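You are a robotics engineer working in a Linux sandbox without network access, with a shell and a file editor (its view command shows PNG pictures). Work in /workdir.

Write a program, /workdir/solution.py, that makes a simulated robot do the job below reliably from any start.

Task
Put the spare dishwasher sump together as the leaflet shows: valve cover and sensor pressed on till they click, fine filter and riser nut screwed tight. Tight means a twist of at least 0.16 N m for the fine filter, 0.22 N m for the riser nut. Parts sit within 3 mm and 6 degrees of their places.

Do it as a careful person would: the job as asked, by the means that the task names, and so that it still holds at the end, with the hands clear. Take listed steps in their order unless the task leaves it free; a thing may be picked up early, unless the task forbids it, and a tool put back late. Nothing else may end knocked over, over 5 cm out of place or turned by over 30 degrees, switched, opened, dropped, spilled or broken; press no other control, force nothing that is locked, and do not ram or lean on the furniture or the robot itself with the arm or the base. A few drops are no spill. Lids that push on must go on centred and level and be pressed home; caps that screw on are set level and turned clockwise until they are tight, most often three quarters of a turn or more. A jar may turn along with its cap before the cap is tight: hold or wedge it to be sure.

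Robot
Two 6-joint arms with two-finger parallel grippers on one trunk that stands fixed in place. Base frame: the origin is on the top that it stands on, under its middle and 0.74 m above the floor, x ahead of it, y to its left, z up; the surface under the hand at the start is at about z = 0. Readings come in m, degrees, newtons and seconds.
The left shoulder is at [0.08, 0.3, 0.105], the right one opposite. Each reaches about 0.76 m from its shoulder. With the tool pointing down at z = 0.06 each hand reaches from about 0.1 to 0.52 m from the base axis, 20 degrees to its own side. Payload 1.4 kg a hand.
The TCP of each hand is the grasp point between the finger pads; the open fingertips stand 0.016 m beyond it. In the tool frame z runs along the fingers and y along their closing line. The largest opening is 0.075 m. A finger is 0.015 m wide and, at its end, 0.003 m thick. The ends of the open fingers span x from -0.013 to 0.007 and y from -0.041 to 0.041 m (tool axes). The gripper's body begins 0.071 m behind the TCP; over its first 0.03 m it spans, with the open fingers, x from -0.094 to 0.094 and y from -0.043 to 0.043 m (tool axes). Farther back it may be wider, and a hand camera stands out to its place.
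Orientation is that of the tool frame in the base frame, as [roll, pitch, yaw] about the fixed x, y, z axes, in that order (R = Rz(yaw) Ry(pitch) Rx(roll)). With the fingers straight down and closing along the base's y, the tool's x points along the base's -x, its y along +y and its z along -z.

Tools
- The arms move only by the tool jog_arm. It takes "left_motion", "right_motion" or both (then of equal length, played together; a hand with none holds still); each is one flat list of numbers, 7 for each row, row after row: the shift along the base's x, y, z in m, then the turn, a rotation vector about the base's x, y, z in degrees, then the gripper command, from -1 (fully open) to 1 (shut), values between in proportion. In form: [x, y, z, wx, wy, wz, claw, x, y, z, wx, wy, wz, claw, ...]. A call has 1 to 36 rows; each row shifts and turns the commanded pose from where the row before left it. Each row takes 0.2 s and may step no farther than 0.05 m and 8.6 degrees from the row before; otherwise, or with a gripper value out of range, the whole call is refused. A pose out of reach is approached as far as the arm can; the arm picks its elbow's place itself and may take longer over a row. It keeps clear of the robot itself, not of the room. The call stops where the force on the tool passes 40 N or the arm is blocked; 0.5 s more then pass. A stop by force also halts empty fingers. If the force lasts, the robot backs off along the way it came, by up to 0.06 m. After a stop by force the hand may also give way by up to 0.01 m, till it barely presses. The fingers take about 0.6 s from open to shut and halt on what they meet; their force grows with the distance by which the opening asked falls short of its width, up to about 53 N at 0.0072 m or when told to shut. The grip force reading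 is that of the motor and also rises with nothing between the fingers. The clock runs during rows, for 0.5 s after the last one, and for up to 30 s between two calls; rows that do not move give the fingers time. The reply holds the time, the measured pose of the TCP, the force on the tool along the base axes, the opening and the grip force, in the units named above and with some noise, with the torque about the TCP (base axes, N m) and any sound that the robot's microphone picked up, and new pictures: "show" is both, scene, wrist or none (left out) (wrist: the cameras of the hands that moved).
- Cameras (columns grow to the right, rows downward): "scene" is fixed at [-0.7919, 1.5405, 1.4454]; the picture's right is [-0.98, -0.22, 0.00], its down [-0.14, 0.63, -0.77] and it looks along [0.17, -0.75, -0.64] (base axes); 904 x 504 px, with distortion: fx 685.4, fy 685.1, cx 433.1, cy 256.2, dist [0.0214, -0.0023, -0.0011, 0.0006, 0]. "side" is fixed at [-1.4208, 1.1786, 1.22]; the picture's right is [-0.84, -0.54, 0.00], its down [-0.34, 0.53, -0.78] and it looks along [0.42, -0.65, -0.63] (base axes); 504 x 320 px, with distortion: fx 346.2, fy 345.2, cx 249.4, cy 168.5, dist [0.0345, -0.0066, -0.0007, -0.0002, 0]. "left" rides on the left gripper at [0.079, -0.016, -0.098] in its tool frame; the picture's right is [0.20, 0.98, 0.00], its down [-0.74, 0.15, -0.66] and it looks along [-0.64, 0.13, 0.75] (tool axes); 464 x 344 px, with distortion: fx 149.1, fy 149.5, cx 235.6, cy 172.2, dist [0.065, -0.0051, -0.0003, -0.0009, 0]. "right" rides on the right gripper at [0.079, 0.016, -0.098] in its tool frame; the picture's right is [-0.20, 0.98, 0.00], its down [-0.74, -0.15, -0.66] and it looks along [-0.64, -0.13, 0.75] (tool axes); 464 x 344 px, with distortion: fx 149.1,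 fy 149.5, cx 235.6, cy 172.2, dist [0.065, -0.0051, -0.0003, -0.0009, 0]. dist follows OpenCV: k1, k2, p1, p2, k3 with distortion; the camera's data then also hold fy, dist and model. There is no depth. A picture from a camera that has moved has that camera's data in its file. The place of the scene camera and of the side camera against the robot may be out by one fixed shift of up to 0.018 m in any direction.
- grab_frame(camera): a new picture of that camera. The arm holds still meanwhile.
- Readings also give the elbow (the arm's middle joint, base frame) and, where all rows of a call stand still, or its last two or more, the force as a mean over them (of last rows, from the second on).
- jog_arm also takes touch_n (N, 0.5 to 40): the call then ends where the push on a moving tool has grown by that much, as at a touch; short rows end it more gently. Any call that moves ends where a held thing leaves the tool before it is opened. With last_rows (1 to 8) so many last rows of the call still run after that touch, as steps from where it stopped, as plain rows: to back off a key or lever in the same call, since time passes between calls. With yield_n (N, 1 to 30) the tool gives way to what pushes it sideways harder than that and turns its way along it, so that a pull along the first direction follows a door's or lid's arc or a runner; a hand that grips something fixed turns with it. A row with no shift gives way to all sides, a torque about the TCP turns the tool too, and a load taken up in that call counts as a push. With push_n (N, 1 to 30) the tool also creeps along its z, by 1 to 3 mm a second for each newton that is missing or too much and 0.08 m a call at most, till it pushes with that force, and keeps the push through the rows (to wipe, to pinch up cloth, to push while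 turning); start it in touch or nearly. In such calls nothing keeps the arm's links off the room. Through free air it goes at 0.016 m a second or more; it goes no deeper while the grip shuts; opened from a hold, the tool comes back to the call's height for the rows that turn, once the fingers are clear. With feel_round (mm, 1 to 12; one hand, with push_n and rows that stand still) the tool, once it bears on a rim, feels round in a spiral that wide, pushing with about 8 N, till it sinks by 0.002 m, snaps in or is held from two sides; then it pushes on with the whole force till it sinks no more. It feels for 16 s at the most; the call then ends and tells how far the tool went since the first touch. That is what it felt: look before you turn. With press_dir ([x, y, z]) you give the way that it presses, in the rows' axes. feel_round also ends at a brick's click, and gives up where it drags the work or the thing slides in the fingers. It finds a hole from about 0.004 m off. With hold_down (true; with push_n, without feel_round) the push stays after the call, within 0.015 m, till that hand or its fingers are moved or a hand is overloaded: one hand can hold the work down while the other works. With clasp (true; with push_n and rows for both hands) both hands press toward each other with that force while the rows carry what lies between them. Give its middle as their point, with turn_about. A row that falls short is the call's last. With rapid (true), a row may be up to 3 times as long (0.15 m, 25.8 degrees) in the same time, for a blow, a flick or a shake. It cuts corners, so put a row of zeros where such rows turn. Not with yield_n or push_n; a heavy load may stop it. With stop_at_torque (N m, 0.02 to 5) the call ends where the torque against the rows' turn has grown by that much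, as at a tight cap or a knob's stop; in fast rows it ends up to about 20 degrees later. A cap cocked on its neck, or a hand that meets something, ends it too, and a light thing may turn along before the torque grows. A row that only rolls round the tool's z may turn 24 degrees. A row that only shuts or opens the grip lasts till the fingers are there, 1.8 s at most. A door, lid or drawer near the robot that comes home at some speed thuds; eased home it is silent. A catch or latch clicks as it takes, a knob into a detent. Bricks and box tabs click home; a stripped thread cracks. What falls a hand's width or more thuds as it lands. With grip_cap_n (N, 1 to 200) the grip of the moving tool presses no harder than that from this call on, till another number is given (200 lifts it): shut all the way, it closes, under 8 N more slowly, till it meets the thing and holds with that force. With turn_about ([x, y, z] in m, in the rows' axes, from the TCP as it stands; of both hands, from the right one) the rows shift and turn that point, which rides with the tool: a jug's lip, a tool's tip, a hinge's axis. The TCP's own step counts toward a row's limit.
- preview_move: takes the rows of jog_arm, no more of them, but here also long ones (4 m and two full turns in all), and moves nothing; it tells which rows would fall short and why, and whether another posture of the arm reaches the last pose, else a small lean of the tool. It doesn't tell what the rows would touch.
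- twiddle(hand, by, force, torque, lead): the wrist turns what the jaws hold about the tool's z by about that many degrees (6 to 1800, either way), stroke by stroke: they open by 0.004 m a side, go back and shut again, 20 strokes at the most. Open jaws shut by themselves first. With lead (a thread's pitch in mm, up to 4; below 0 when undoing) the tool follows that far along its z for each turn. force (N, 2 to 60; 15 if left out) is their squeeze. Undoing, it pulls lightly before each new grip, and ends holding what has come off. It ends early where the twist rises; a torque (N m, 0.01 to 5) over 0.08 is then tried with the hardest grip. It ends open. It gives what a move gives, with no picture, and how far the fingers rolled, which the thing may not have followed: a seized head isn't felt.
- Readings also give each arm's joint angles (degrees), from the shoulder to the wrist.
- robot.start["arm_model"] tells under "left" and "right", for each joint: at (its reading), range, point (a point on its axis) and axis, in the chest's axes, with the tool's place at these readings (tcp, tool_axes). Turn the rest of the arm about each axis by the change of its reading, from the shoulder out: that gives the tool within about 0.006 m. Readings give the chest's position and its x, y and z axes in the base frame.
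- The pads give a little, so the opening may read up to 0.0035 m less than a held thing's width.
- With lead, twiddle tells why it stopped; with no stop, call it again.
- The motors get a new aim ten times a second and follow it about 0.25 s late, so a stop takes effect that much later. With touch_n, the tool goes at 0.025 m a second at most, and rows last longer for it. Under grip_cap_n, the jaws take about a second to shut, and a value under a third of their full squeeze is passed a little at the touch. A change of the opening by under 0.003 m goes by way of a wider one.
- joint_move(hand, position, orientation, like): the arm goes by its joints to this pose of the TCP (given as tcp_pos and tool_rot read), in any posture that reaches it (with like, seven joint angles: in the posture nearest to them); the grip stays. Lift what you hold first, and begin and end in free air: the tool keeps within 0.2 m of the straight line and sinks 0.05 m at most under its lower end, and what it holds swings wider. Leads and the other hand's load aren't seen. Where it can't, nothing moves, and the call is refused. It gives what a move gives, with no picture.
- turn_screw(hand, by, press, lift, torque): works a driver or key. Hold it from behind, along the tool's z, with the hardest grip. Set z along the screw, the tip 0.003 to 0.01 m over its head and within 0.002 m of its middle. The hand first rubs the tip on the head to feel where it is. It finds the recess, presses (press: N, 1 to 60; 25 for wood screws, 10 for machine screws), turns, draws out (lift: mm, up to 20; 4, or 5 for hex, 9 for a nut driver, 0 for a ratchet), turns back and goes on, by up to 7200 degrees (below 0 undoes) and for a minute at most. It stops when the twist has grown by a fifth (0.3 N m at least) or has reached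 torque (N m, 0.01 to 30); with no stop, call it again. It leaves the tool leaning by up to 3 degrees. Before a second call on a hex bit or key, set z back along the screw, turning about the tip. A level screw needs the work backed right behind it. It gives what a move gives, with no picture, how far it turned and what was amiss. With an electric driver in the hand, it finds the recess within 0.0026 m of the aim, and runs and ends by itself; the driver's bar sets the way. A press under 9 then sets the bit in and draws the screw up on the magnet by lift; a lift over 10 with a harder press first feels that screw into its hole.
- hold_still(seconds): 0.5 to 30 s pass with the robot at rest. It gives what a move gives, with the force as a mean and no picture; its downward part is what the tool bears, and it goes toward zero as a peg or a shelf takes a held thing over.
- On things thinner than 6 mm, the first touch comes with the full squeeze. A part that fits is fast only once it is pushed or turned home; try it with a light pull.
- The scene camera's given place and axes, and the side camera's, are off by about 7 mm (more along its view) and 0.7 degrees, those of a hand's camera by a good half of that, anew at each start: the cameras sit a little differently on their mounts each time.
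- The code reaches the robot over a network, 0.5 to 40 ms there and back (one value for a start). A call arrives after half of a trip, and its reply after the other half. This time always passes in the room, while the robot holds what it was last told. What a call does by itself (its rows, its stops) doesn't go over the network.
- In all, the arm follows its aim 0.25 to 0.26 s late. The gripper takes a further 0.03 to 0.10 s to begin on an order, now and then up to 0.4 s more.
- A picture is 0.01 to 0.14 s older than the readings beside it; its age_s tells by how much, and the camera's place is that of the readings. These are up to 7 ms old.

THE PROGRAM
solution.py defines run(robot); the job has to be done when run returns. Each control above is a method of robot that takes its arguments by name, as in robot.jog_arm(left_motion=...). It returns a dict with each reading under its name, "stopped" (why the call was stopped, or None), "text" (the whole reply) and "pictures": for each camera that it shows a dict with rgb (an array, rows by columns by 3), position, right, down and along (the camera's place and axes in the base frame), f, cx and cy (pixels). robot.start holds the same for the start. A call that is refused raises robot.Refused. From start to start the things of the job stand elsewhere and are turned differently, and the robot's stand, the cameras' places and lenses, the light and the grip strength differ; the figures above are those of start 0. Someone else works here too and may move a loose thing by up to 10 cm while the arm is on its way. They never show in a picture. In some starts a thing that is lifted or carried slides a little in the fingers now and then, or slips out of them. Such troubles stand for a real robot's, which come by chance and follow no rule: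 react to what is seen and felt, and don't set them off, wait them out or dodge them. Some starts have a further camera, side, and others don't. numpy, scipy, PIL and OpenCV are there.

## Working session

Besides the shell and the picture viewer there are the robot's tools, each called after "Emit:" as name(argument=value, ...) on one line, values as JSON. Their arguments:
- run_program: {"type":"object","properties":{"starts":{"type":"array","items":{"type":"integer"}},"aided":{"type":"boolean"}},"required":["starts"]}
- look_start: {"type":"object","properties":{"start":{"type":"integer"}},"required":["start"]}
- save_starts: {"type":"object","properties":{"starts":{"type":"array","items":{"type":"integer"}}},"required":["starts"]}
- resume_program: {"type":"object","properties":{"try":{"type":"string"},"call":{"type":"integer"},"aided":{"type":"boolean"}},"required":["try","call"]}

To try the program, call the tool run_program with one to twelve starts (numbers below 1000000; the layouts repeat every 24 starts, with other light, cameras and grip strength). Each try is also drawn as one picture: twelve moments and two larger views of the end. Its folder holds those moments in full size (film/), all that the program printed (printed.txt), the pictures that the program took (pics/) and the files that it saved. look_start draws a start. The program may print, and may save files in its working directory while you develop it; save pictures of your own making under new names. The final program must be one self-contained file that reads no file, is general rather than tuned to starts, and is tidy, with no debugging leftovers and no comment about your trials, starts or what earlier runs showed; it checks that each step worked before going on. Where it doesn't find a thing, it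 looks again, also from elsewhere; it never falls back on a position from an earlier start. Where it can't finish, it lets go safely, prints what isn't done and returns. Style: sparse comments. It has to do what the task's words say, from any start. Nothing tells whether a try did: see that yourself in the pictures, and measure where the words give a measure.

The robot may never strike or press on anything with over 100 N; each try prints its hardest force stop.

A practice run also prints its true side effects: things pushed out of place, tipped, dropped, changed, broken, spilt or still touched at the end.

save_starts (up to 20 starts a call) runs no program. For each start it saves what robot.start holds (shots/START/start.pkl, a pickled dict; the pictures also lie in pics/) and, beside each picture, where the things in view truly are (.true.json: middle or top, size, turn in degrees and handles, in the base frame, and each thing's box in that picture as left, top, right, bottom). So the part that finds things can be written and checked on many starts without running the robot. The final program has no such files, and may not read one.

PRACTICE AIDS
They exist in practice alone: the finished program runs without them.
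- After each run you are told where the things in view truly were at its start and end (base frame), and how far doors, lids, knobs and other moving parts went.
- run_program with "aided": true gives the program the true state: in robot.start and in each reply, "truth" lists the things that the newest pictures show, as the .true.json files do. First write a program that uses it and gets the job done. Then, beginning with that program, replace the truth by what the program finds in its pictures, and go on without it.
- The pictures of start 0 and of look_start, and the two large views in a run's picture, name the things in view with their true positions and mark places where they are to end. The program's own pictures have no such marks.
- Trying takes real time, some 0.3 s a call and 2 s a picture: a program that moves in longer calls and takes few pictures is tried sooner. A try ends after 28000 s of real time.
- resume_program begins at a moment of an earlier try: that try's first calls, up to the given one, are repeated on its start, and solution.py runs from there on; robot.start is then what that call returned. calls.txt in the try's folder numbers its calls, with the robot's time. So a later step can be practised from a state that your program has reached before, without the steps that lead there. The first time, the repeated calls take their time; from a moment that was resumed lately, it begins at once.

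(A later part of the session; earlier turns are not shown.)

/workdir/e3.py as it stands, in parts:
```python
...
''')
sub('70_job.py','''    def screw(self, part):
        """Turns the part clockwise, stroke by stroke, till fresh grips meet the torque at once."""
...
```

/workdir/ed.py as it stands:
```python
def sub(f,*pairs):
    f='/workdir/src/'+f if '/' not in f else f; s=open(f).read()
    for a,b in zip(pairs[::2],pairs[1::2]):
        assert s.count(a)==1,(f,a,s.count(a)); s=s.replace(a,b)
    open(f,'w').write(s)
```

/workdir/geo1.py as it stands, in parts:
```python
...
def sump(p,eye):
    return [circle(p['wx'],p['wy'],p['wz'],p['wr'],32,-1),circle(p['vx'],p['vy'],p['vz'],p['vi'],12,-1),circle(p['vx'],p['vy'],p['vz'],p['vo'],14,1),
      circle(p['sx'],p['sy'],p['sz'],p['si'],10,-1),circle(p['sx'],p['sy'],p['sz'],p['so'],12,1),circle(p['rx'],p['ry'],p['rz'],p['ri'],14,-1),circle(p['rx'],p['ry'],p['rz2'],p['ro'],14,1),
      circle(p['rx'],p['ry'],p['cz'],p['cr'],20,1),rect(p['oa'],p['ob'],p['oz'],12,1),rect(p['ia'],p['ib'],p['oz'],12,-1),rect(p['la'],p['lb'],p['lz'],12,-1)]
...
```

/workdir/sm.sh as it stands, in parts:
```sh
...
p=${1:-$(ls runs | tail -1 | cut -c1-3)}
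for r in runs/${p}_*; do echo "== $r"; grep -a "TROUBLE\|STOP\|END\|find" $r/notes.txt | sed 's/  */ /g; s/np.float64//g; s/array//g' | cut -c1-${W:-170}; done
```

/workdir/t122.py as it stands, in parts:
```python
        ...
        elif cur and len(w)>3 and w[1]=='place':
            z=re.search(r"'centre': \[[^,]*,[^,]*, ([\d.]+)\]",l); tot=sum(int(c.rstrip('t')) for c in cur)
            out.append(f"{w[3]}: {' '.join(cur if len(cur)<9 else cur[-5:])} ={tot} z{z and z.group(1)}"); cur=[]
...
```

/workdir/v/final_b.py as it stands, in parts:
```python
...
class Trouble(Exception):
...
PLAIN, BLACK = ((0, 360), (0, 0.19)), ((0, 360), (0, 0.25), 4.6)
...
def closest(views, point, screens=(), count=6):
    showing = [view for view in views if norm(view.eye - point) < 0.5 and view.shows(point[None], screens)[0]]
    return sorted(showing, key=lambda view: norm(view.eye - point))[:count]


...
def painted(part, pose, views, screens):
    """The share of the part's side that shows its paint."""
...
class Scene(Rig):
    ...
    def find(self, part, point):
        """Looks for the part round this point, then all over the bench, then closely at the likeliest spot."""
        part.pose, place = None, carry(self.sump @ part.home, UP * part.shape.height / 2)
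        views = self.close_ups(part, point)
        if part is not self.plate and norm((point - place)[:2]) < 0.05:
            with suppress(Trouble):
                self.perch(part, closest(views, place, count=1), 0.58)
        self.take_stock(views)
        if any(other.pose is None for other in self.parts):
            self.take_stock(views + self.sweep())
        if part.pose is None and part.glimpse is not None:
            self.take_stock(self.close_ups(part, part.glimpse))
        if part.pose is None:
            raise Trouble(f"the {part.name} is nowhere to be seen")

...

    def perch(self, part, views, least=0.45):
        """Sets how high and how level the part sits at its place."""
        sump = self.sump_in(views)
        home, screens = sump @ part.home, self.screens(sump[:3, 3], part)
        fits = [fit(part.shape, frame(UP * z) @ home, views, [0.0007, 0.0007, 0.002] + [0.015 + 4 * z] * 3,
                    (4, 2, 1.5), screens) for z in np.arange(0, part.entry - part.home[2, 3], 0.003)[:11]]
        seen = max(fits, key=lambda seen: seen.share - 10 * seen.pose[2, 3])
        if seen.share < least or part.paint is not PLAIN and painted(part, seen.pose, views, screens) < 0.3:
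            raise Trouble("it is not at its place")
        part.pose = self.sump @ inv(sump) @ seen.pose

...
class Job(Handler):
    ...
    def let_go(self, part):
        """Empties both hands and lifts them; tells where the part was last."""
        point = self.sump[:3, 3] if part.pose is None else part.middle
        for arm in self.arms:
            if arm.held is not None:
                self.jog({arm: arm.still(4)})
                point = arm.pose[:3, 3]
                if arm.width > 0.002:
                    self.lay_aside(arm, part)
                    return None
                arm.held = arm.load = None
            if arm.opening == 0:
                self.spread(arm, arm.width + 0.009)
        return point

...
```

```bash
cd /workdir; cp src/*.py src_ctx17/; python3 - <<'E'
from ed import sub
sub('50_scene.py',"""            with suppress(Trouble):
                self.perch(part, closest(views, place, count=1), 0.58)
""","""            # the plate's holes mimic the nut's edges, so its colour has to tell
            count, least, paint = (3, 0.45, 0.8) if part.paint is BLACK else (1, 0.58, 0.3)
            for view in closest(views, place, count=count):
                with suppress(Trouble):
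                    self.perch(part, [view], least, paint)
                    break
""","def perch(self, part, views, least=0.45):","def perch(self, part, views, least=0.45, paint=0.3):",
"painted(part, seen.pose, views, screens) < 0.3:\n            raise Trouble(\"it is not at its place\")","painted(part, seen.pose, views, screens) < paint:\n            raise Trouble(\"it is not at its place\")")
sub('70_job.py',"point = self.sump[:3, 3] if part.pose is None else part.middle","point = (self.sump @ part.home)[:3, 3] if part.pose is None else part.middle")
E
python3 final.py; diff v/final_b.py solution.py; grep -n "def take_stock" -A14 solution.py; grep -n "def viewpoints" -A22 solution.py; python3 -c "import solution"
```

```text
1860 lines; longest 120 ; over 120: 0
1274,1275c1274,1279
<             with suppress(Trouble):
<                 self.perch(part, closest(views, place, count=1), 0.58)
---
>             # the plate's holes mimic the nut's edges, so its colour has to tell
>             count, least, paint = (3, 0.45, 0.8) if part.paint is BLACK else (1, 0.58, 0.3)
>             for view in closest(views, place, count=count):
>                 with suppress(Trouble):
>                     self.perch(part, [view], least, paint)
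>                     break
1292c1296
<     def perch(self, part, views, least=0.45):
---
>     def perch(self, part, views, least=0.45, paint=0.3):
1299c1303
<         if seen.share < least or part.paint is not PLAIN and painted(part, seen.pose, views, screens) < 0.3:
---
>         if seen.share < least or part.paint is not PLAIN and painted(part, seen.pose, views, screens) < paint:
1792c1796
<         point = self.sump[:3, 3] if part.pose is None else part.middle
---
>         point = (self.sump @ part.home)[:3, 3] if part.pose is None else part.middle
1229:    def take_stock(self, views):
1230-        """Looks in these views for the loose parts that are missing, or no longer where they were."""
1231-        for part in sorted(self.parts, key=lambda part: -part.shape.radius):
1232-            if not part.done and (part.pose is None or self.gone(part, views)):
1233-                self.spot(part, views)
1234-                if part.pose is not None and self.gone(part, views):
1235-                    part.pose = None
1236-
1237-    def gone(self, part, views):
1238-        """Whether the last of these views that shows the part's place well shows nothing of it there."""
1239-        screens, skin = self.screens(part.middle, part), carry(part.pose, part.shape.skin)
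1240-        clear = [view for view in views
1241-                 if norm(view.eye - part.middle) < 0.35 and view.shows(skin, screens).mean() > 0.7]
1242-        return bool(clear) and part is not self.plate and painted(part, part.pose, clear[-1:], screens) < 0.1
1243-
1134:    def viewpoints(self, point, count=2, heights=(0.125,), screens=()):
1135-        """Free postures from which the point shows well, from sides as different as can be."""
1136-        options, places = [], product(rad(range(0, 360, 20)), (0.05, 0.0, -0.06, -0.13), heights)
1137-        goals = np.array([hand_pose((*point[:2] + ahead * np.array([np.cos(yaw), np.sin(yaw)]), height), yaw)
1138-                          for yaw, ahead, height in places])
1139-        for arm in self.arms:
1140-            q, found = arm.reach(goals)
1141-            found &= self.gaps(arm, q, self.obstacles(), OPEN).min(-1) > 0.016
1142-            for angles, camera in zip(q[found], arm.true(q[found]) @ arm.mount):
1143-                sight = point - camera[:3, 3]
1144-                x, y, z = sight @ camera[:3, :3]
1145-                if z > 0 and abs(x) < z and -0.9 * z < y < -0.15 * z:
1146-                    blocked = hidden(screens, point[None], camera[:3, 3], 0.003)[0]
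1147-                    options.append([norm(sight) + 0.1 * norm(camera[:2, 2]) + 0.2 * blocked, unit(sight), arm, angles])
1148-        chosen = []
1149-        while options and len(chosen) < count:
1150-            options.sort(key=lambda option: -option[0])
1151-            _, sight, arm, angles = options.pop()
1152-            chosen.append((arm, angles))
1153-            for option in options:
1154-                option[0] += 0.1 * max(0, 1 - norm(option[1] - sight) / 0.6)
1155-        return chosen
1156-
```

Emit:
run_program(starts=[319,331,332,333,334], aided=false)

```text
start 319: the program ran to its end; ended at 828 s after 515 calls; force stops 0; side effects: none; picture: runs/049_start319/film.png
truly, at the start (base frame, m): spare sump unit middle [0.321, 0.152, 0.041], turned -87.0 degrees; riser seal middle [0.223, 0.39, 0.016], turned -90.0 degrees; sieve plate middle [0.301, 0.476, 0.025], turned -139.0 degrees; coarse strainer middle [0.394, -0.257, 0.025], turned 163.0 degrees; valve cover middle [0.429, -0.18, 0.008], turned 110.0 degrees; water sensor middle [0.171, 0.05, 0.01], turned 62.0 degrees; fine filter middle [0.296, -0.098, 0.038], turned -27.0 degrees; riser nut middle [0.293, -0.239, 0.009], turned -28.0 degrees; red tea towel middle [0.349, -0.324, 0.021], its own corners [[0.224, -0.327, 0.001], [0.316, -0.373, 0.001], [0.489, -0.273, 0.001], [0.376, -0.37, 0.022]], 19% lying open; blue parts tray middle [0.301, 0.39, 0.008], turned -90.0 degrees; beige parts tray middle [0.301, -0.079, 0.007], turned -90.0 degrees; sump leaflet middle [0.586, 0.156, 0.133], turned -90.0 degrees; green glass cloth middle [0.303, 0.647, 0.022], its own corners [[0.358, 0.699, 0.007], [0.318, 0.6, 0.001], [0.367, 0.617, 0.032], [0.238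, 0.773, 0.001]], 25% lying open; beige narrow tray middle [0.311, -0.184, -0.305], turned -90.0 degrees
truly, at the end (base frame, m): spare sump unit middle [0.321, 0.151, 0.041], turned -86.0 degrees; riser seal middle [0.326, 0.103, 0.057], turned 123.0 degrees; sieve plate middle [0.302, 0.149, 0.072], turned -86.0 degrees; coarse strainer middle [0.3, 0.192, 0.077], turned -86.0 degrees; valve cover middle [0.276, 0.136, 0.051], turned -158.0 degrees; fine filter middle [0.3, 0.192, 0.048], turned 168.0 degrees; riser nut middle [0.326, 0.103, 0.073], turned -81.0 degrees; blue parts tray middle [0.301, 0.391, 0.008], turned -90.0 degrees; red tea towel middle [0.349, -0.323, 0.021], its own corners [[0.224, -0.327, 0.001], [0.316, -0.373, 0.001], [0.49, -0.273, 0.001], [0.376, -0.37, 0.023]], 19% lying open; green glass cloth middle [0.303, 0.647, 0.022], its own corners [[0.358, 0.699, 0.006], [0.318, 0.6, 0.001], [0.367, 0.617, 0.032], [0.238, 0.773, 0.001]], 25% lying open; beige parts tray middle [0.301, -0.079, 0.007], turned -90.0 degrees
The sump is assembled.

start 331: the program ran to its end; ended at 647 s after 407 calls; force stops 0; side effects: none; picture: runs/049_start331/film.png
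truly, at the start (base frame, m): spare sump unit middle [0.341, 0.198, 0.041], turned -91.0 degrees; riser seal middle [0.254, 0.435, 0.016], turned -91.0 degrees; sieve plate middle [0.362, 0.433, 0.026], turned -91.0 degrees; coarse strainer middle [0.392, -0.176, 0.025], turned -102.0 degrees; water sensor middle [0.383, -0.028, 0.014], turned 1.0 degrees; fine filter middle [0.289, -0.036, 0.038], turned 85.0 degrees; riser nut middle [0.199, 0.083, 0.009], turned 119.0 degrees; red tea towel middle [0.386, -0.288, 0.021], its own corners [[0.26, -0.292, 0.001], [0.351, -0.338, 0.001], [0.525, -0.237, 0.001], [0.416, -0.334, 0.023]], 19% lying open; blue parts tray middle [0.332, 0.434, 0.008], turned -91.0 degrees; beige parts tray middle [0.337, -0.044, 0.007], turned -90.0 degrees; sump leaflet middle [0.621, 0.191, 0.133], turned -90.0 degrees; green glass cloth middle [0.339, 0.682, 0.022], its own corners [[0.393, 0.734, 0.007], [0.354, 0.636, 0.001], [0.402, 0.653, 0.032], [0.273, 0.808, 0.001]], 25% lying open; drain pump motor middle [0.396, 0.191, -0.271], turned -90.0 degrees; spares tray middle [0.396, 0.351, -0.306], turned -90.0 degrees; beige narrow tray middle [0.346, -0.149, -0.305], turned -90.0 degrees; spray disc middle [0.276, -0.149, -0.302], turned -90.0 degrees
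truly, at the end (base frame, m): spare sump unit middle [0.342, 0.199, 0.041], turned -92.0 degrees; riser seal middle [0.342, 0.151, 0.057], turned 160.0 degrees; sieve plate middle [0.324, 0.199, 0.072], turned -92.0 degrees; coarse strainer middle [0.326, 0.241, 0.077], turned -92.0 degrees; fine filter middle [0.325, 0.241, 0.048], turned -51.0 degrees; riser nut middle [0.342, 0.151, 0.073], turned -119.0 degrees; blue parts tray middle [0.332, 0.434, 0.008], turned -91.0 degrees; red tea towel middle [0.386, -0.288, 0.021], its own corners [[0.26, -0.292, 0.001], [0.351, -0.338, 0.001], [0.525, -0.237, 0.001], [0.416, -0.334, 0.023]], 19% lying open; green glass cloth middle [0.339, 0.682, 0.022], its own corners [[0.393, 0.734, 0.007], [0.354, 0.636, 0.001], [0.402, 0.653, 0.032], [0.273, 0.808, 0.001]], 25% lying open; beige parts tray middle [0.337, -0.044, 0.007], turned -90.0 degrees
The sump is assembled.

start 332: the program ran to its end; ended at 747 s after 413 calls; force stops 0; side effects: none; picture: runs/049_start332/film.png
truly, at the start (base frame, m): spare sump unit middle [0.32, 0.166, 0.041], turned -83.0 degrees; riser seal middle [0.198, 0.388, 0.016], turned -83.0 degrees; sieve plate middle [0.305, 0.401, 0.026], turned -83.0 degrees; coarse strainer middle [0.437, -0.197, 0.025], turned -169.0 degrees; valve cover middle [0.076, 0.062, 0.008], turned -45.0 degrees; water sensor middle [0.292, -0.149, 0.012], turned 0.0 degrees; fine filter middle [0.371, -0.078, 0.038], turned 132.0 degrees; riser nut middle [0.131, -0.061, 0.009], turned 147.0 degrees; red tea towel middle [0.35, -0.323, 0.021], its own corners [[0.225, -0.327, 0.001], [0.316, -0.373, 0.001], [0.49, -0.273, 0.001], [0.38, -0.37, 0.023]], 19% lying open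; blue parts tray middle [0.275, 0.397, 0.008], turned -83.0 degrees; beige parts tray middle [0.301, -0.079, 0.007], turned -90.0 degrees; sump leaflet middle [0.586, 0.156, 0.133], turned -90.0 degrees; green glass cloth middle [0.303, 0.647, 0.022], its own corners [[0.358, 0.699, 0.007], [0.318, 0.6, 0.001], [0.367, 0.617, 0.032], [0.238, 0.773, 0.001]], 25% lying open; beige narrow tray middle [0.311, -0.184, -0.305], turned -90.0 degrees; spray disc middle [0.241, -0.184, -0.302], turned -90.0 degrees
truly, at the end (base frame, m): spare sump unit middle [0.32, 0.166, 0.041], turned -82.0 degrees; sieve plate middle [0.302, 0.163, 0.072], turned -82.0 degrees; coarse strainer middle [0.297, 0.206, 0.077], turned 97.0 degrees; fine filter middle [0.297, 0.205, 0.048], turned -120.0 degrees; riser nut middle [0.328, 0.118, 0.073], turned -157.0 degrees; blue parts tray middle [0.275, 0.398, 0.008], turned -83.0 degrees; red tea towel middle [0.35, -0.323, 0.021], its own corners [[0.225, -0.327, 0.001], [0.316, -0.373, 0.001], [0.49, -0.273, 0.001], [0.38, -0.37, 0.023]], 19% lying open; green glass cloth middle [0.303, 0.647, 0.022], its own corners [[0.358, 0.699, 0.007], [0.318, 0.6, 0.001], [0.367, 0.617, 0.032], [0.238, 0.773, 0.001]], 25% lying open; beige parts tray middle [0.301, -0.079, 0.007], turned -90.0 degrees
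The sump is assembled.

start 333: the program ran to its end; ended at 756 s after 468 calls; force stops 0; side effects: none; picture: runs/049_start333/film.png
truly, at the start (base frame, m): spare sump unit middle [0.329, 0.127, 0.041], turned -89.0 degrees; valve ball middle [0.168, -0.178, 0.008], turned -97.0 degrees; riser seal middle [0.244, 0.355, 0.016], turned -89.0 degrees; sieve plate middle [0.425, 0.41, 0.024], turned -19.0 degrees; coarse strainer middle [0.141, -0.018, 0.025], turned 111.0 degrees; valve cover middle [0.205, -0.126, 0.008], turned 147.0 degrees; water sensor middle [0.477, -0.095, 0.01], turned -6.0 degrees; fine filter middle [0.297, -0.252, 0.034], turned 5.0 degrees; riser nut middle [0.411, -0.182, 0.013], turned 32.0 degrees; red tea towel middle [0.386, -0.359, 0.021], its own corners [[0.26, -0.363, 0.001], [0.351, -0.409, 0.001], [0.525, -0.308, 0.001], [0.416, -0.405, 0.023]], 19% lying open; blue parts tray middle [0.322, 0.356, 0.008], turned -89.0 degrees; beige parts tray middle [0.337, -0.115, 0.007], turned -90.0 degrees; sump leaflet middle [0.621, 0.12, 0.133], turned -90.0 degrees; green glass cloth middle [0.339, 0.612, 0.022], its own corners [[0.393, 0.663, 0.007], [0.354, 0.565, 0.001], [0.402, 0.582, 0.032], [0.273, 0.737, 0.001]], 25% lying open; spares tray middle [0.396, 0.28, -0.306], turned -90.0 degrees; beige narrow tray middle [0.346, -0.22, -0.305], turned -90.0 degrees
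truly, at the end (base frame, m): spare sump unit middle [0.329, 0.127, 0.041], turned -89.0 degrees; sieve plate middle [0.311, 0.126, 0.072], turned -89.0 degrees; coarse strainer middle [0.312, 0.168, 0.077], turned 91.0 degrees; fine filter middle [0.311, 0.169, 0.048], turned 91.0 degrees; riser nut middle [0.332, 0.079, 0.073], turned -120.0 degrees; blue parts tray middle [0.322, 0.356, 0.008], turned -89.0 degrees; red tea towel middle [0.386, -0.359, 0.021], its own corners [[0.26, -0.363, 0.001], [0.351, -0.409, 0.001], [0.525, -0.308, 0.001], [0.416, -0.405, 0.023]], 19% lying open; green glass cloth middle [0.339, 0.612, 0.022], its own corners [[0.393, 0.663, 0.007], [0.354, 0.565, 0.001], [0.402, 0.582, 0.032], [0.273, 0.737, 0.001]], 25% lying open; beige parts tray middle [0.337, -0.115, 0.007], turned -90.0 degrees
The sump is assembled.

start 334: the program ran to its end; ended at 875 s after 402 calls; force stops 0; side effects: none; picture: runs/049_start334/film.png
truly, at the start (base frame, m): spare sump unit middle [0.33, 0.189, 0.041], turned -84.0 degrees; valve ball middle [0.131, -0.145, 0.008], turned 29.0 degrees; riser seal middle [0.23, 0.424, 0.016], turned -88.0 degrees; sieve plate middle [0.355, 0.515, 0.025], turned -37.0 degrees; coarse strainer middle [0.116, 0.05, 0.025], turned 125.0 degrees; valve cover middle [0.333, -0.045, 0.012], turned -139.0 degrees; water sensor middle [0.456, -0.047, 0.01], turned -26.0 degrees; fine filter middle [0.448, -0.171, 0.034], turned 149.0 degrees; riser nut middle [0.313, -0.229, 0.009], turned 99.0 degrees; red tea towel middle [0.385, -0.287, 0.021], its own corners [[0.262, -0.291, 0.001], [0.351, -0.338, 0.001], [0.52, -0.232, 0.001], [0.42, -0.334, 0.023]], 19% lying open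; blue parts tray middle [0.308, 0.426, 0.008], turned -88.0 degrees; beige parts tray middle [0.335, -0.041, 0.007], turned -95.0 degrees; sump leaflet middle [0.621, 0.191, 0.133], turned -90.0 degrees; green glass cloth middle [0.339, 0.682, 0.022], its own corners [[0.393, 0.734, 0.007], [0.354, 0.636, 0.001], [0.402, 0.653, 0.032], [0.273, 0.808, 0.001]], 25% lying open
truly, at the end (base frame, m): spare sump unit middle [0.33, 0.189, 0.041], turned -84.0 degrees; riser seal middle [0.324, 0.14, 0.073], turned 109.0 degrees; sieve plate middle [0.355, 0.515, 0.025], turned -37.0 degrees; coarse strainer middle [0.116, 0.05, 0.025], turned 125.0 degrees; valve cover middle [0.333, -0.045, 0.012], turned -139.0 degrees; water sensor middle [0.456, -0.047, 0.01], turned -26.0 degrees; fine filter middle [0.448, -0.171, 0.034], turned 149.0 degrees; riser nut middle [0.313, -0.229, 0.009], turned 99.0 degrees; blue parts tray middle [0.308, 0.426, 0.008], turned -88.0 degrees; red tea towel middle [0.385, -0.287, 0.021], its own corners [[0.262, -0.291, 0.001], [0.351, -0.338, 0.001], [0.52, -0.232, 0.001], [0.42, -0.334, 0.023]], 19% lying open; green glass cloth middle [0.339, 0.682, 0.022], its own corners [[0.393, 0.734, 0.007], [0.354, 0.636, 0.001], [0.402, 0.653, 0.032], [0.273, 0.808, 0.001]], 25% lying open; beige parts tray middle [0.335, -0.041, 0.007], turned -95.0 degrees
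riser seal: it is not at its place
riser seal: the riser seal is nowhere to be seen
riser seal: the riser seal is nowhere to be seen
riser seal: the riser seal is nowhere to be seen
riser seal: the riser seal is nowhere to be seen
riser seal: the riser seal is nowhere to be seen
riser seal: the riser seal is nowhere to be seen
riser seal: the riser seal is nowhere to be seen
riser seal: the riser seal is nowhere to be seen
Stopped: the riser seal could not be fitted
Not done: riser seal, valve ball, water sensor, valve cover, sieve plate, riser nut, fine filter, coarse strainer
```

```bash
cd /workdir; cp solution.py v/final_c.py; ls runs/049_start334/pics | grep png | awk -F_ '$1>60 && $1<200' | tr '\n' ' '; python3 - <<'E'
import cv2,numpy as np,glob
fs=[f for f in sorted(glob.glob('runs/049_start334/pics/*.png')) if int(f.split('/')[-1][:3])>=88 and 'left' in f][:18]
ims=[]
for f in fs:
    im=cv2.imread(f)[30:250,110:360]; im=cv2.resize((255*(im/255.)**0.75).astype(np.uint8),None,fx=1.25,fy=1.25,interpolation=cv2.INTER_CUBIC); cv2.putText(im,f.split('/')[-1][:-4],(2,13),0,0.5,(0,0,255),1); ims.append(im)
cv2.imwrite('v/a.png',np.vstack([np.hstack(ims[i:i+6]) for i in (0,6,12)]))
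E
grep -h "place riser seal" runs/04[0-7]_start*/notes.txt | sed "s/'size': \[[^]]*\], //; s/'centre': //; s/np.float64//g; s/  */ /g" | awk '$5<0.7' | cut -c1-170
```

```text
061_left.png 064_left.png 069_left.png 072_left.png 080_left.png 089_left.png 092_left.png 095_left.png 097_left.png 099_left.png 102_left.png 106_right.png 108_right.png 110_right.png 114_left.png 116_left.png 118_left.png 121_left.png 123_left.png 125_left.png 128_left.png 130_left.png 132_left.png 134_left.png 137_left.png 139_left.png 141_left.png 144_left.png 146_left.png 148_left.png 152_right.png 154_right.png 156_right.png 160_left.png 162_left.png 164_left.png 166_left.png 169_left.png 171_left.png 173_left.png 175_left.png 178_left.png 180_left.png 182_left.png 184_left.png 187_left.png 189_left.png 191_left.png 193_left.png 197_right.png 199_right.png 67 place riser seal 0.68 [ -0.7 0.4 25.5 310. -294.8 -1.2] {[0.319, 0.109, 0.08], 'tilt': 29} 0.93
69 place riser seal 0.67 [ -0.9 0.1 23.5 -48.9 -341.6 -8.9] {[0.312, 0.103, 0.08], 'tilt': 30} 0.93
```

View /workdir/v/a.png

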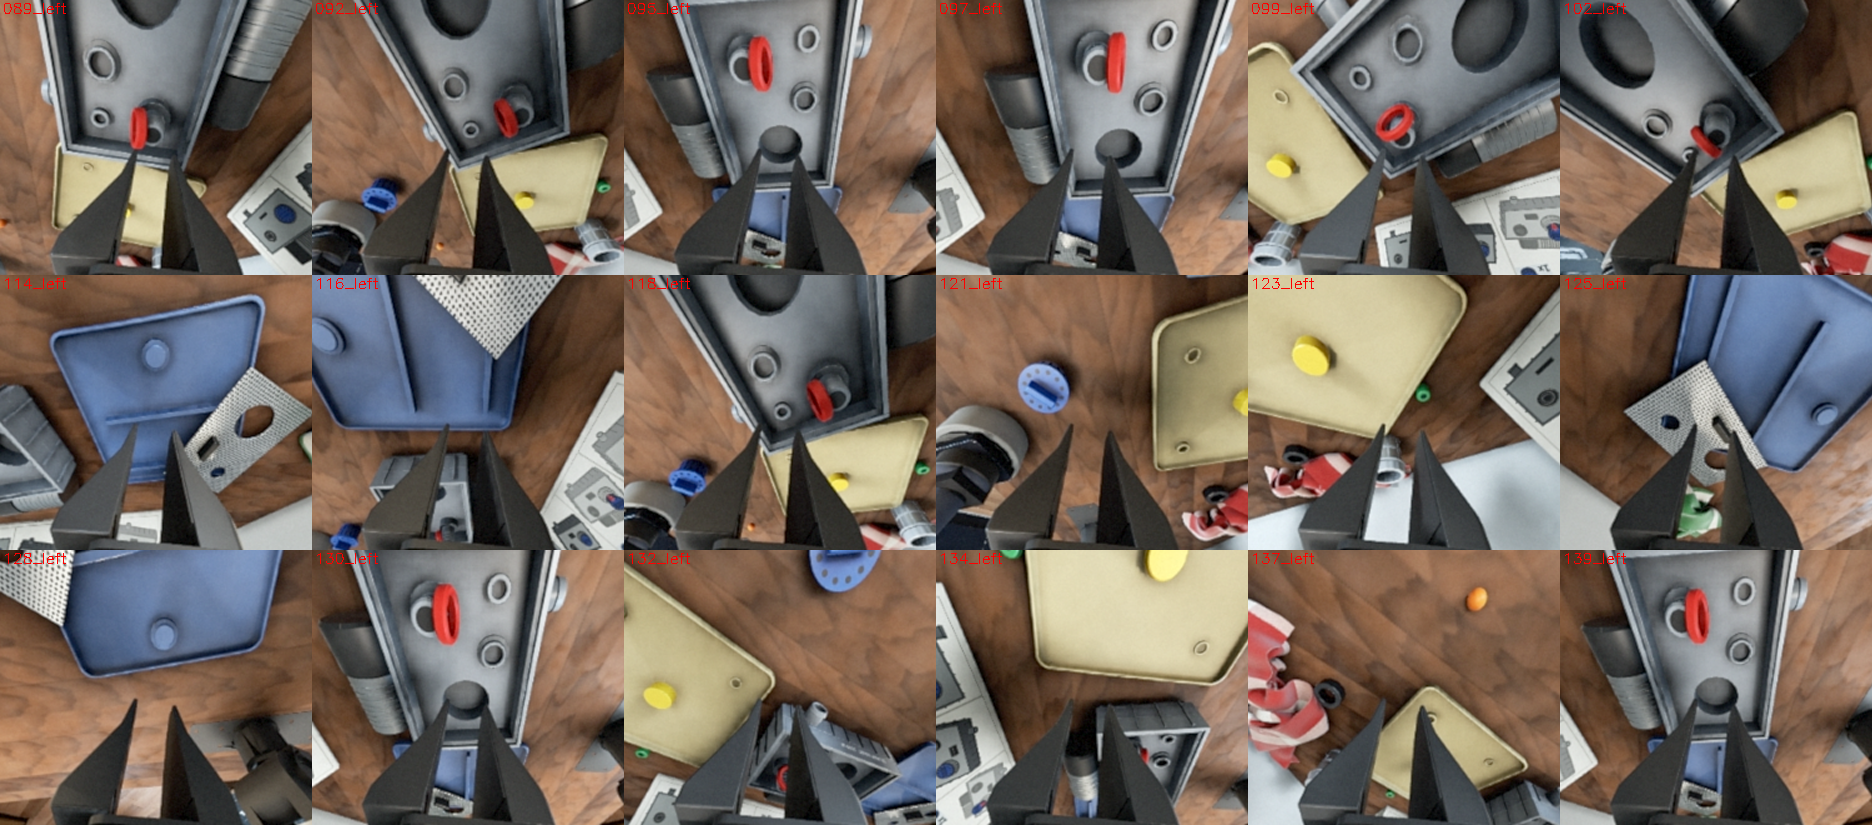

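Emit:
run_program(starts=[335,336,337,338,339,340], aided=false)

```text
start 335: the program ran to its end; ended at 887 s after 551 calls; force stops 0; side effects: none; picture: runs/050_start335/film.png
truly, at the start (base frame, m): spare sump unit middle [0.333, 0.198, 0.041], turned -91.0 degrees; valve ball middle [0.474, -0.07, 0.008], turned 32.0 degrees; riser seal middle [0.259, 0.426, 0.016], turned -90.0 degrees; sieve plate middle [0.426, 0.486, 0.025], turned -101.0 degrees; coarse strainer middle [0.288, -0.019, 0.029], turned -60.0 degrees; valve cover middle [0.141, 0.09, 0.008], turned 147.0 degrees; water sensor middle [0.414, -0.104, 0.014], turned -157.0 degrees; fine filter middle [0.109, -0.051, 0.034], turned -39.0 degrees; riser nut middle [0.206, -0.177, 0.009], turned 42.0 degrees; red tea towel middle [0.386, -0.288, 0.021], its own corners [[0.26, -0.292, 0.001], [0.351, -0.338, 0.001], [0.525, -0.237, 0.001], [0.416, -0.334, 0.023]], 19% lying open; blue parts tray middle [0.337, 0.426, 0.008], turned -90.0 degrees; beige parts tray middle [0.337, -0.044, 0.007], turned -90.0 degrees; sump leaflet middle [0.621, 0.191, 0.133], turned -90.0 degrees; green glass cloth middle [0.339, 0.682, 0.022], its own corners [[0.393, 0.734, 0.007], [0.354, 0.636, 0.001], [0.402, 0.653, 0.032], [0.273, 0.808, 0.001]], 25% lying open; spares tray middle [0.396, 0.351, -0.306], turned -90.0 degrees; beige narrow tray middle [0.346, -0.149, -0.305], turned -90.0 degrees
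truly, at the end (base frame, m): spare sump unit middle [0.333, 0.198, 0.041], turned -91.0 degrees; sieve plate middle [0.316, 0.198, 0.072], turned -91.0 degrees; coarse strainer middle [0.317, 0.241, 0.077], turned -92.0 degrees; fine filter middle [0.316, 0.241, 0.048], turned 117.0 degrees; riser nut middle [0.335, 0.15, 0.073], turned -131.0 degrees; blue parts tray middle [0.336, 0.426, 0.008], turned -90.0 degrees; red tea towel middle [0.386, -0.288, 0.021], its own corners [[0.26, -0.292, 0.001], [0.351, -0.338, 0.001], [0.525, -0.237, 0.001], [0.416, -0.334, 0.023]], 19% lying open; green glass cloth middle [0.339, 0.682, 0.022], its own corners [[0.393, 0.734, 0.007], [0.354, 0.636, 0.001], [0.402, 0.653, 0.032], [0.273, 0.808, 0.001]], 25% lying open; beige parts tray middle [0.337, -0.044, 0.007], turned -90.0 degrees
sieve plate: it has slipped out of the fingers
sieve plate: it has slipped out of the fingers
fine filter: it has slipped out of the fingers
The sump is assembled.

start 336: the program ran to its end; ended at 864 s after 524 calls; force stops 0; side effects: none; picture: runs/050_start336/film.png
truly, at the start (base frame, m): spare sump unit middle [0.319, 0.159, 0.041], turned -91.0 degrees; valve ball middle [0.105, 0.045, 0.008], turned -162.0 degrees; riser seal middle [0.207, 0.387, 0.016], turned -81.0 degrees; sieve plate middle [0.227, 0.458, 0.025], turned 161.0 degrees; coarse strainer middle [0.376, -0.162, 0.029], turned 140.0 degrees; valve cover middle [0.31, -0.104, 0.012], turned 136.0 degrees; water sensor middle [0.107, -0.017, 0.01], turned -61.0 degrees; fine filter middle [0.303, -0.259, 0.034], turned -104.0 degrees; riser nut middle [0.281, -0.165, 0.013], turned 38.0 degrees; red tea towel middle [0.35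, -0.327, 0.02], its own corners [[0.226, -0.326, 0.001], [0.316, -0.373, 0.001], [0.474, -0.258, 0.001], [0.396, -0.364, 0.02]], 19% lying open; blue parts tray middle [0.284, 0.399, 0.008], turned -81.0 degrees; beige parts tray middle [0.309, -0.091, 0.007], turned -88.0 degrees; sump leaflet middle [0.61, 0.17, 0.133], turned -91.0 degrees; green glass cloth middle [0.303, 0.647, 0.022], its own corners [[0.358, 0.699, 0.007], [0.318, 0.6, 0.001], [0.367, 0.617, 0.032], [0.238, 0.773, 0.001]], 25% lying open; spares tray middle [0.361, 0.316, -0.306], turned -90.0 degrees; beige narrow tray middle [0.311, -0.184, -0.305], turned -90.0 degrees
truly, at the end (base frame, m): spare sump unit middle [0.32, 0.16, 0.041], turned -92.0 degrees; sieve plate middle [0.301, 0.16, 0.072], turned -92.0 degrees; coarse strainer middle [0.304, 0.203, 0.077], turned 88.0 degrees; fine filter middle [0.304, 0.203, 0.048], turned -162.0 degrees; riser nut middle [0.32, 0.112, 0.073], turned 16.0 degrees; blue parts tray middle [0.284, 0.399, 0.008], turned -81.0 degrees; red tea towel middle [0.35, -0.327, 0.02], its own corners [[0.226, -0.326, 0.001], [0.316, -0.373, 0.001], [0.474, -0.258, 0.001], [0.396, -0.364, 0.02]], 19% lying open; green glass cloth middle [0.303, 0.647, 0.022], its own corners [[0.358, 0.699, 0.007], [0.318, 0.6, 0.001], [0.367, 0.617, 0.032], [0.238, 0.773, 0.001]], 25% lying open; beige parts tray middle [0.309, -0.091, 0.007], turned -88.0 degrees
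fine filter: it does not go in
The sump is assembled.

start 337: the program ran to its end; ended at 759 s after 459 calls; force stops 0; side effects: none; picture: runs/050_start337/film.png
truly, at the start (base frame, m): spare sump unit middle [0.262, 0.201, 0.041], turned -87.0 degrees; valve ball middle [0.178, -0.099, 0.012], turned -173.0 degrees; riser seal middle [0.159, 0.431, 0.016], turned -87.0 degrees; sieve plate middle [0.266, 0.436, 0.026], turned -87.0 degrees; coarse strainer middle [0.095, 0.103, 0.025], turned -132.0 degrees; valve cover middle [0.074, -0.159, 0.008], turned -21.0 degrees; water sensor middle [0.105, -0.101, 0.01], turned 176.0 degrees; fine filter middle [0.403, -0.168, 0.034], turned -110.0 degrees; riser nut middle [0.216, -0.067, 0.013], turned -144.0 degrees; red tea towel middle [0.315, -0.288, 0.021], its own corners [[0.189, -0.292, 0.001], [0.281, -0.338, 0.001], [0.454, -0.237, 0.001], [0.345, -0.334, 0.023]], 19% lying open; sump leaflet middle [0.55, 0.191, 0.133], turned -90.0 degrees; beige parts tray middle [0.266, -0.044, 0.007], turned -90.0 degrees; blue parts tray middle [0.236, 0.435, 0.008], turned -87.0 degrees; green glass cloth middle [0.268, 0.682, 0.022], its own corners [[0.322, 0.734, 0.007], [0.283, 0.636, 0.001], [0.331, 0.653, 0.032], [0.203, 0.808, 0.001]], 25% lying open
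truly, at the end (base frame, m): spare sump unit middle [0.262, 0.201, 0.041], turned -87.0 degrees; sieve plate middle [0.245, 0.2, 0.072], turned -87.0 degrees; coarse strainer middle [0.242, 0.242, 0.077], turned 92.0 degrees; valve cover middle [0.217, 0.187, 0.051], turned 2.0 degrees; fine filter middle [0.242, 0.242, 0.048], turned -117.0 degrees; riser nut middle [0.266, 0.153, 0.073], turned -148.0 degrees; red tea towel middle [0.315, -0.288, 0.021], its own corners [[0.189, -0.292, 0.001], [0.281, -0.338, 0.001], [0.454, -0.237, 0.001], [0.345, -0.334, 0.023]], 19% lying open; blue parts tray middle [0.236, 0.435, 0.008], turned -87.0 degrees; beige parts tray middle [0.266, -0.044, 0.007], turned -90.0 degrees; green glass cloth middle [0.268, 0.682, 0.022], its own corners [[0.322, 0.734, 0.007], [0.283, 0.636, 0.001], [0.331, 0.653, 0.032], [0.203, 0.808, 0.001]], 25% lying open; sump leaflet middle [0.55, 0.191, 0.133], turned -90.0 degrees
The sump is assembled.

start 338: the program ran to its end; ended at 855 s after 528 calls; force stops 0; side effects: none; picture: runs/050_start338/film.png
truly, at the start (base frame, m): spare sump unit middle [0.295, 0.152, 0.041], turned -95.0 degrees; valve ball middle [0.442, -0.138, 0.008], turned 137.0 degrees; sieve plate middle [0.32, 0.49, 0.025], turned -146.0 degrees; coarse strainer middle [0.351, -0.259, 0.025], turned -27.0 degrees; valve cover middle [0.151, -0.032, 0.008], turned -59.0 degrees; water sensor middle [0.243, -0.035, 0.014], turned 90.0 degrees; fine filter middle [0.363, -0.027, 0.038], turned -90.0 degrees; riser nut middle [0.101, -0.131, 0.009], turned -39.0 degrees; red tea towel middle [0.348, -0.327, 0.024], its own corners [[0.224, -0.326, 0.001], [0.316, -0.374, 0.001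], [0.489, -0.275, 0.001], [0.394, -0.366, 0.005]], 18% lying open; blue parts tray middle [0.273, 0.398, 0.008], turned -90.0 degrees; beige parts tray middle [0.301, -0.079, 0.007], turned -90.0 degrees; sump leaflet middle [0.586, 0.156, 0.133], turned -90.0 degrees; green glass cloth middle [0.303, 0.647, 0.022], its own corners [[0.358, 0.699, 0.007], [0.318, 0.6, 0.001], [0.367, 0.617, 0.032], [0.238, 0.773, 0.001]], 25% lying open; beige narrow tray middle [0.311, -0.184, -0.305], turned -90.0 degrees
truly, at the end (base frame, m): spare sump unit middle [0.296, 0.152, 0.041], turned -95.0 degrees; sieve plate middle [0.279, 0.154, 0.072], turned -95.0 degrees; coarse strainer middle [0.282, 0.195, 0.077], turned -94.0 degrees; fine filter middle [0.282, 0.195, 0.048], turned -80.0 degrees; riser nut middle [0.294, 0.104, 0.073], turned -19.0 degrees; blue parts tray middle [0.273, 0.398, 0.008], turned -90.0 degrees; red tea towel middle [0.347, -0.324, 0.021], its own corners [[0.222, -0.328, 0.001], [0.316, -0.374, 0.001], [0.49, -0.276, 0.001], [0.4, -0.369, 0.011]], 19% lying open; green glass cloth middle [0.303, 0.647, 0.022], its own corners [[0.358, 0.699, 0.007], [0.318, 0.6, 0.001], [0.367, 0.617, 0.032], [0.238, 0.773, 0.001]], 25% lying open; beige parts tray middle [0.301, -0.079, 0.007], turned -90.0 degrees; sump leaflet middle [0.586, 0.156, 0.133], turned -90.0 degrees
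The sump is assembled.

start 339: the program ran to its end; ended at 748 s after 431 calls; force stops 0; side effects: none; picture: runs/050_start339/film.png
truly, at the start (base frame, m): spare sump unit middle [0.3, 0.156, 0.041], turned -87.0 degrees; valve ball middle [0.147, 0.078, 0.008], turned 127.0 degrees; riser seal middle [0.223, 0.39, 0.016], turned -90.0 degrees; sieve plate middle [0.389, 0.45, 0.025], turned -70.0 degrees; coarse strainer middle [0.438, -0.086, 0.025], turned -138.0 degrees; valve cover middle [0.256, -0.154, 0.012], turned -170.0 degrees; water sensor middle [0.417, -0.246, 0.01], turned -166.0 degrees; fine filter middle [0.363, -0.027, 0.038], turned -90.0 degrees; riser nut middle [0.078, -0.121, 0.009], turned -123.0 degrees; red tea towel middle [0.35, -0.323, 0.021], its own corners [[0.225, -0.327, 0.001], [0.316, -0.373, 0.001], [0.49, -0.273, 0.001], [0.38, -0.37, 0.023]], 19% lying open; blue parts tray middle [0.301, 0.39, 0.008], turned -90.0 degrees; beige parts tray middle [0.301, -0.079, 0.007], turned -90.0 degrees; sump leaflet middle [0.586, 0.156, 0.133], turned -90.0 degrees; green glass cloth middle [0.303, 0.647, 0.022], its own corners [[0.358, 0.699, 0.007], [0.318, 0.6, 0.001], [0.367, 0.617, 0.032], [0.238, 0.773, 0.001]], 25% lying open; beige narrow tray middle [0.311, -0.184, -0.305], turned -90.0 degrees
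truly, at the end (base frame, m): spare sump unit middle [0.3, 0.156, 0.041], turned -87.0 degrees; sieve plate middle [0.282, 0.154, 0.072], turned -87.0 degrees; coarse strainer middle [0.28, 0.197, 0.077], turned -86.0 degrees; fine filter middle [0.28, 0.197, 0.048], turned 70.0 degrees; riser nut middle [0.305, 0.108, 0.073], turned -104.0 degrees; blue parts tray middle [0.301, 0.391, 0.008], turned -90.0 degrees; red tea towel middle [0.35, -0.323, 0.021], its own corners [[0.225, -0.327, 0.001], [0.316, -0.373, 0.001], [0.49, -0.273, 0.001], [0.38, -0.37, 0.023]], 19% lying open; green glass cloth middle [0.303, 0.647, 0.022], its own corners [[0.358, 0.699, 0.007], [0.318, 0.6, 0.001], [0.367, 0.617, 0.032], [0.238, 0.773, 0.001]], 25% lying open; beige parts tray middle [0.301, -0.079, 0.007], turned -90.0 degrees
The sump is assembled.

start 340: the program ran to its end; ended at 880 s after 499 calls; force stops 0; side effects: none; picture: runs/050_start340/film.png
truly, at the start (base frame, m): spare sump unit middle [0.287, 0.192, 0.041], turned -87.0 degrees; riser seal middle [0.194, 0.434, 0.016], turned -82.0 degrees; sieve plate middle [0.383, 0.496, 0.024], turned -140.0 degrees; coarse strainer middle [0.397, -0.183, 0.025], turned -150.0 degrees; valve cover middle [0.108, 0.0, 0.008], turned -134.0 degrees; water sensor middle [0.175, 0.029, 0.012], turned 162.0 degrees; fine filter middle [0.273, -0.096, 0.038], turned -131.0 degrees; riser nut middle [0.404, -0.045, 0.009], turned 154.0 degrees; red tea towel middle [0.315, -0.288, 0.021], its own corners [[0.189, -0.292, 0.001], [0.281, -0.338, 0.001], [0.454, -0.237, 0.001], [0.345, -0.334, 0.023]], 19% lying open; sump leaflet middle [0.55, 0.191, 0.133], turned -90.0 degrees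; blue parts tray middle [0.271, 0.446, 0.008], turned -82.0 degrees; beige parts tray middle [0.266, -0.044, 0.007], turned -90.0 degrees; linen box middle [0.275, 0.191, -0.137], turned 0.0 degrees; pump cover middle [0.31, 0.191, -0.231], turned -90.0 degrees; green glass cloth middle [0.268, 0.682, 0.022], its own corners [[0.322, 0.734, 0.007], [0.283, 0.636, 0.001], [0.331, 0.653, 0.032], [0.203, 0.808, 0.001]], 25% lying open; drain pump motor middle [0.325, 0.191, -0.271], turned -90.0 degrees
truly, at the end (base frame, m): spare sump unit middle [0.287, 0.191, 0.041], turned -87.0 degrees; sieve plate middle [0.27, 0.19, 0.072], turned -87.0 degrees; coarse strainer middle [0.268, 0.233, 0.077], turned -86.0 degrees; fine filter middle [0.267, 0.232, 0.048], turned -113.0 degrees; riser nut middle [0.292, 0.144, 0.073], turned 166.0 degrees; red tea towel middle [0.315, -0.288, 0.021], its own corners [[0.189, -0.292, 0.001], [0.281, -0.338, 0.001], [0.454, -0.237, 0.001], [0.345, -0.334, 0.023]], 19% lying open; blue parts tray middle [0.271, 0.446, 0.008], turned -82.0 degrees; green glass cloth middle [0.268, 0.682, 0.022], its own corners [[0.322, 0.734, 0.007], [0.283, 0.636, 0.001], [0.331, 0.653, 0.032], [0.203, 0.808, 0.001]], 25% lying open; beige parts tray middle [0.266, -0.044, 0.007], turned -90.0 degrees; sump leaflet middle [0.55, 0.191, 0.133], turned -90.0 degrees; linen box middle [0.275, 0.191, -0.137], turned 0.0 degrees
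The sump is assembled.
```

```bash
cd /workdir; cmp solution.py runs/050_start340/solution.py && cmp solution.py runs/049_start331/solution.py && echo same-as-tested; grep -nE "open\(|pickle|json|truth|note\('|tru\(|imread|imwrite|np\.load|np\.save" solution.py; grep -nE "^(import|from) " solution.py; grep -nE "^\s*#" solution.py; grep -n "print(" solution.py
```

```text
same-as-tested
591:    def open(self):
2:from collections import namedtuple
3:from contextlib import suppress
4:from copy import copy
5:from functools import cached_property, reduce
6:from itertools import product
8:import cv2
9:import numpy as np
10:from numpy.linalg import inv, norm
11:from scipy.sparse import csr_matrix
12:from scipy.spatial.transform import Rotation
125:    # joint offsets, pose of the foot, sag of three joints, seat of the camera
134:        # a stretched arm is hard to steer
331:# An edge is a row: point, direction, and the colour that grows to its left as seen (zeros for any change).
404:# The sump's frame lies under the middle of its tub, x toward the motor, y along its long side (mm).
418:# A finger's cuts from the tip up (mm): place along the tool, its back edge, its thickness.
428:# A paint is a range of hues (degrees), a range of colour depths and, if given, the most light.
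698:        # measured against the cameras' height, or shrinking the world would fit best
903:    # a part on its head shows so plain an outline that a middling match means nothing
915:# An arm's base, and the box round its plate that the robot keeps clear of.
918:# Changes of the joint angles midway along a route: the arm drawn in more and more, then an assortment.
1158:# Poses of the left hand (place, yaw, pitch, roll) that show the bench and bend every joint; the right one mirrors them.
1274:            # the plate's holes mimic the nut's edges, so its colour has to tell
1411:        # the wrist needs play to straighten what it holds
1496:        # a hand that rises as it shuts may or may not take the part along
1646:            # the plate would hide the sump from right over it
1662:                # it is only just past the rim, so it goes straight on down from where it went in
1823:                print(f"{part.name}: {trouble}")
1852:        print(f"Stopped: {trouble}")
1857:            print(f"The {arm.side} arm is not parked: {trouble}")
1859:    print("Not done: " + ", ".join(left) if left else "The sump is assembled.")
```

View /workdir/runs/050_start335/film.png

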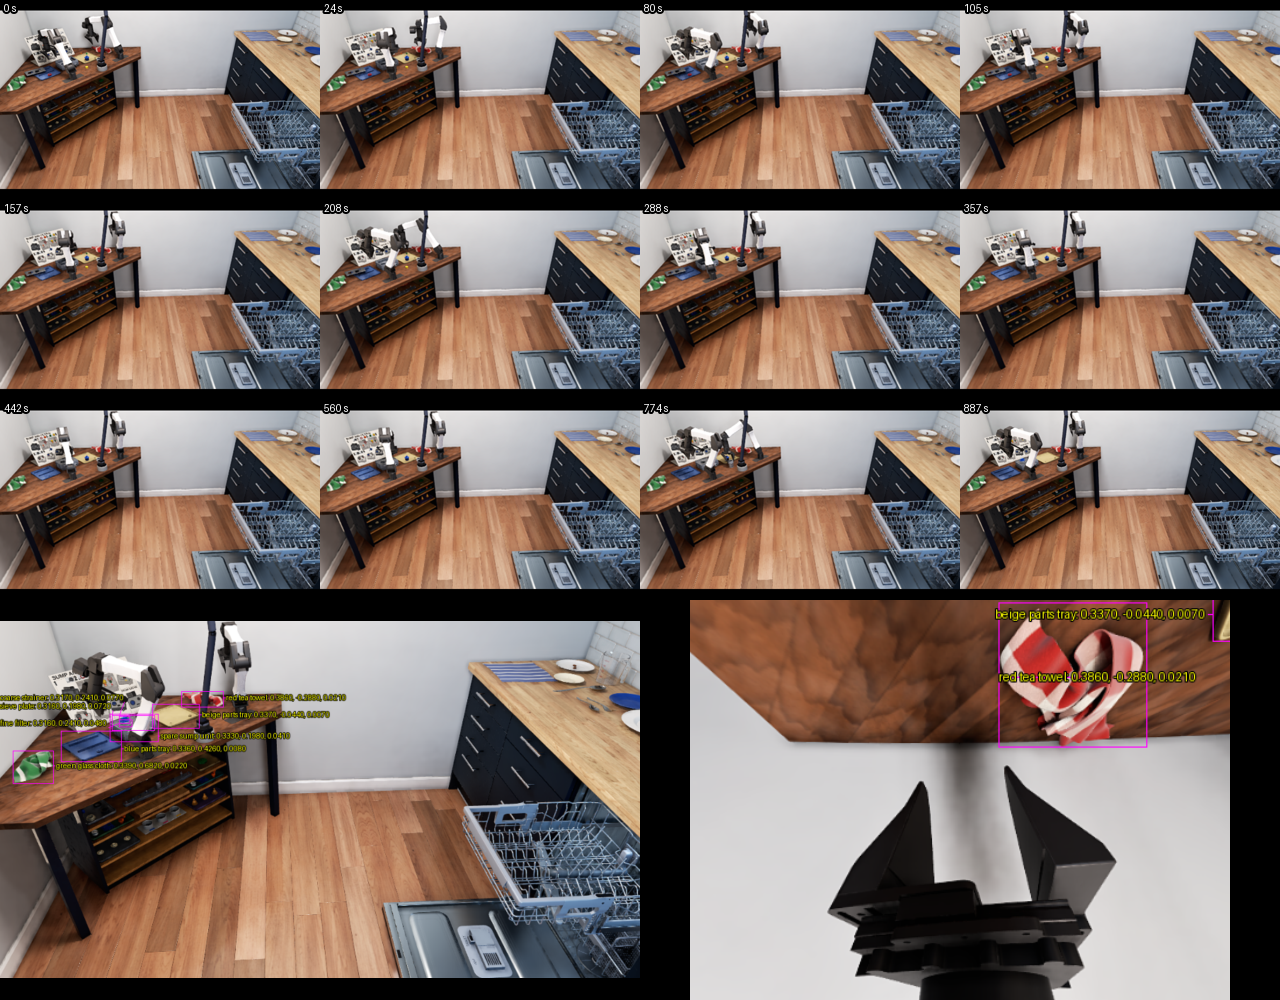

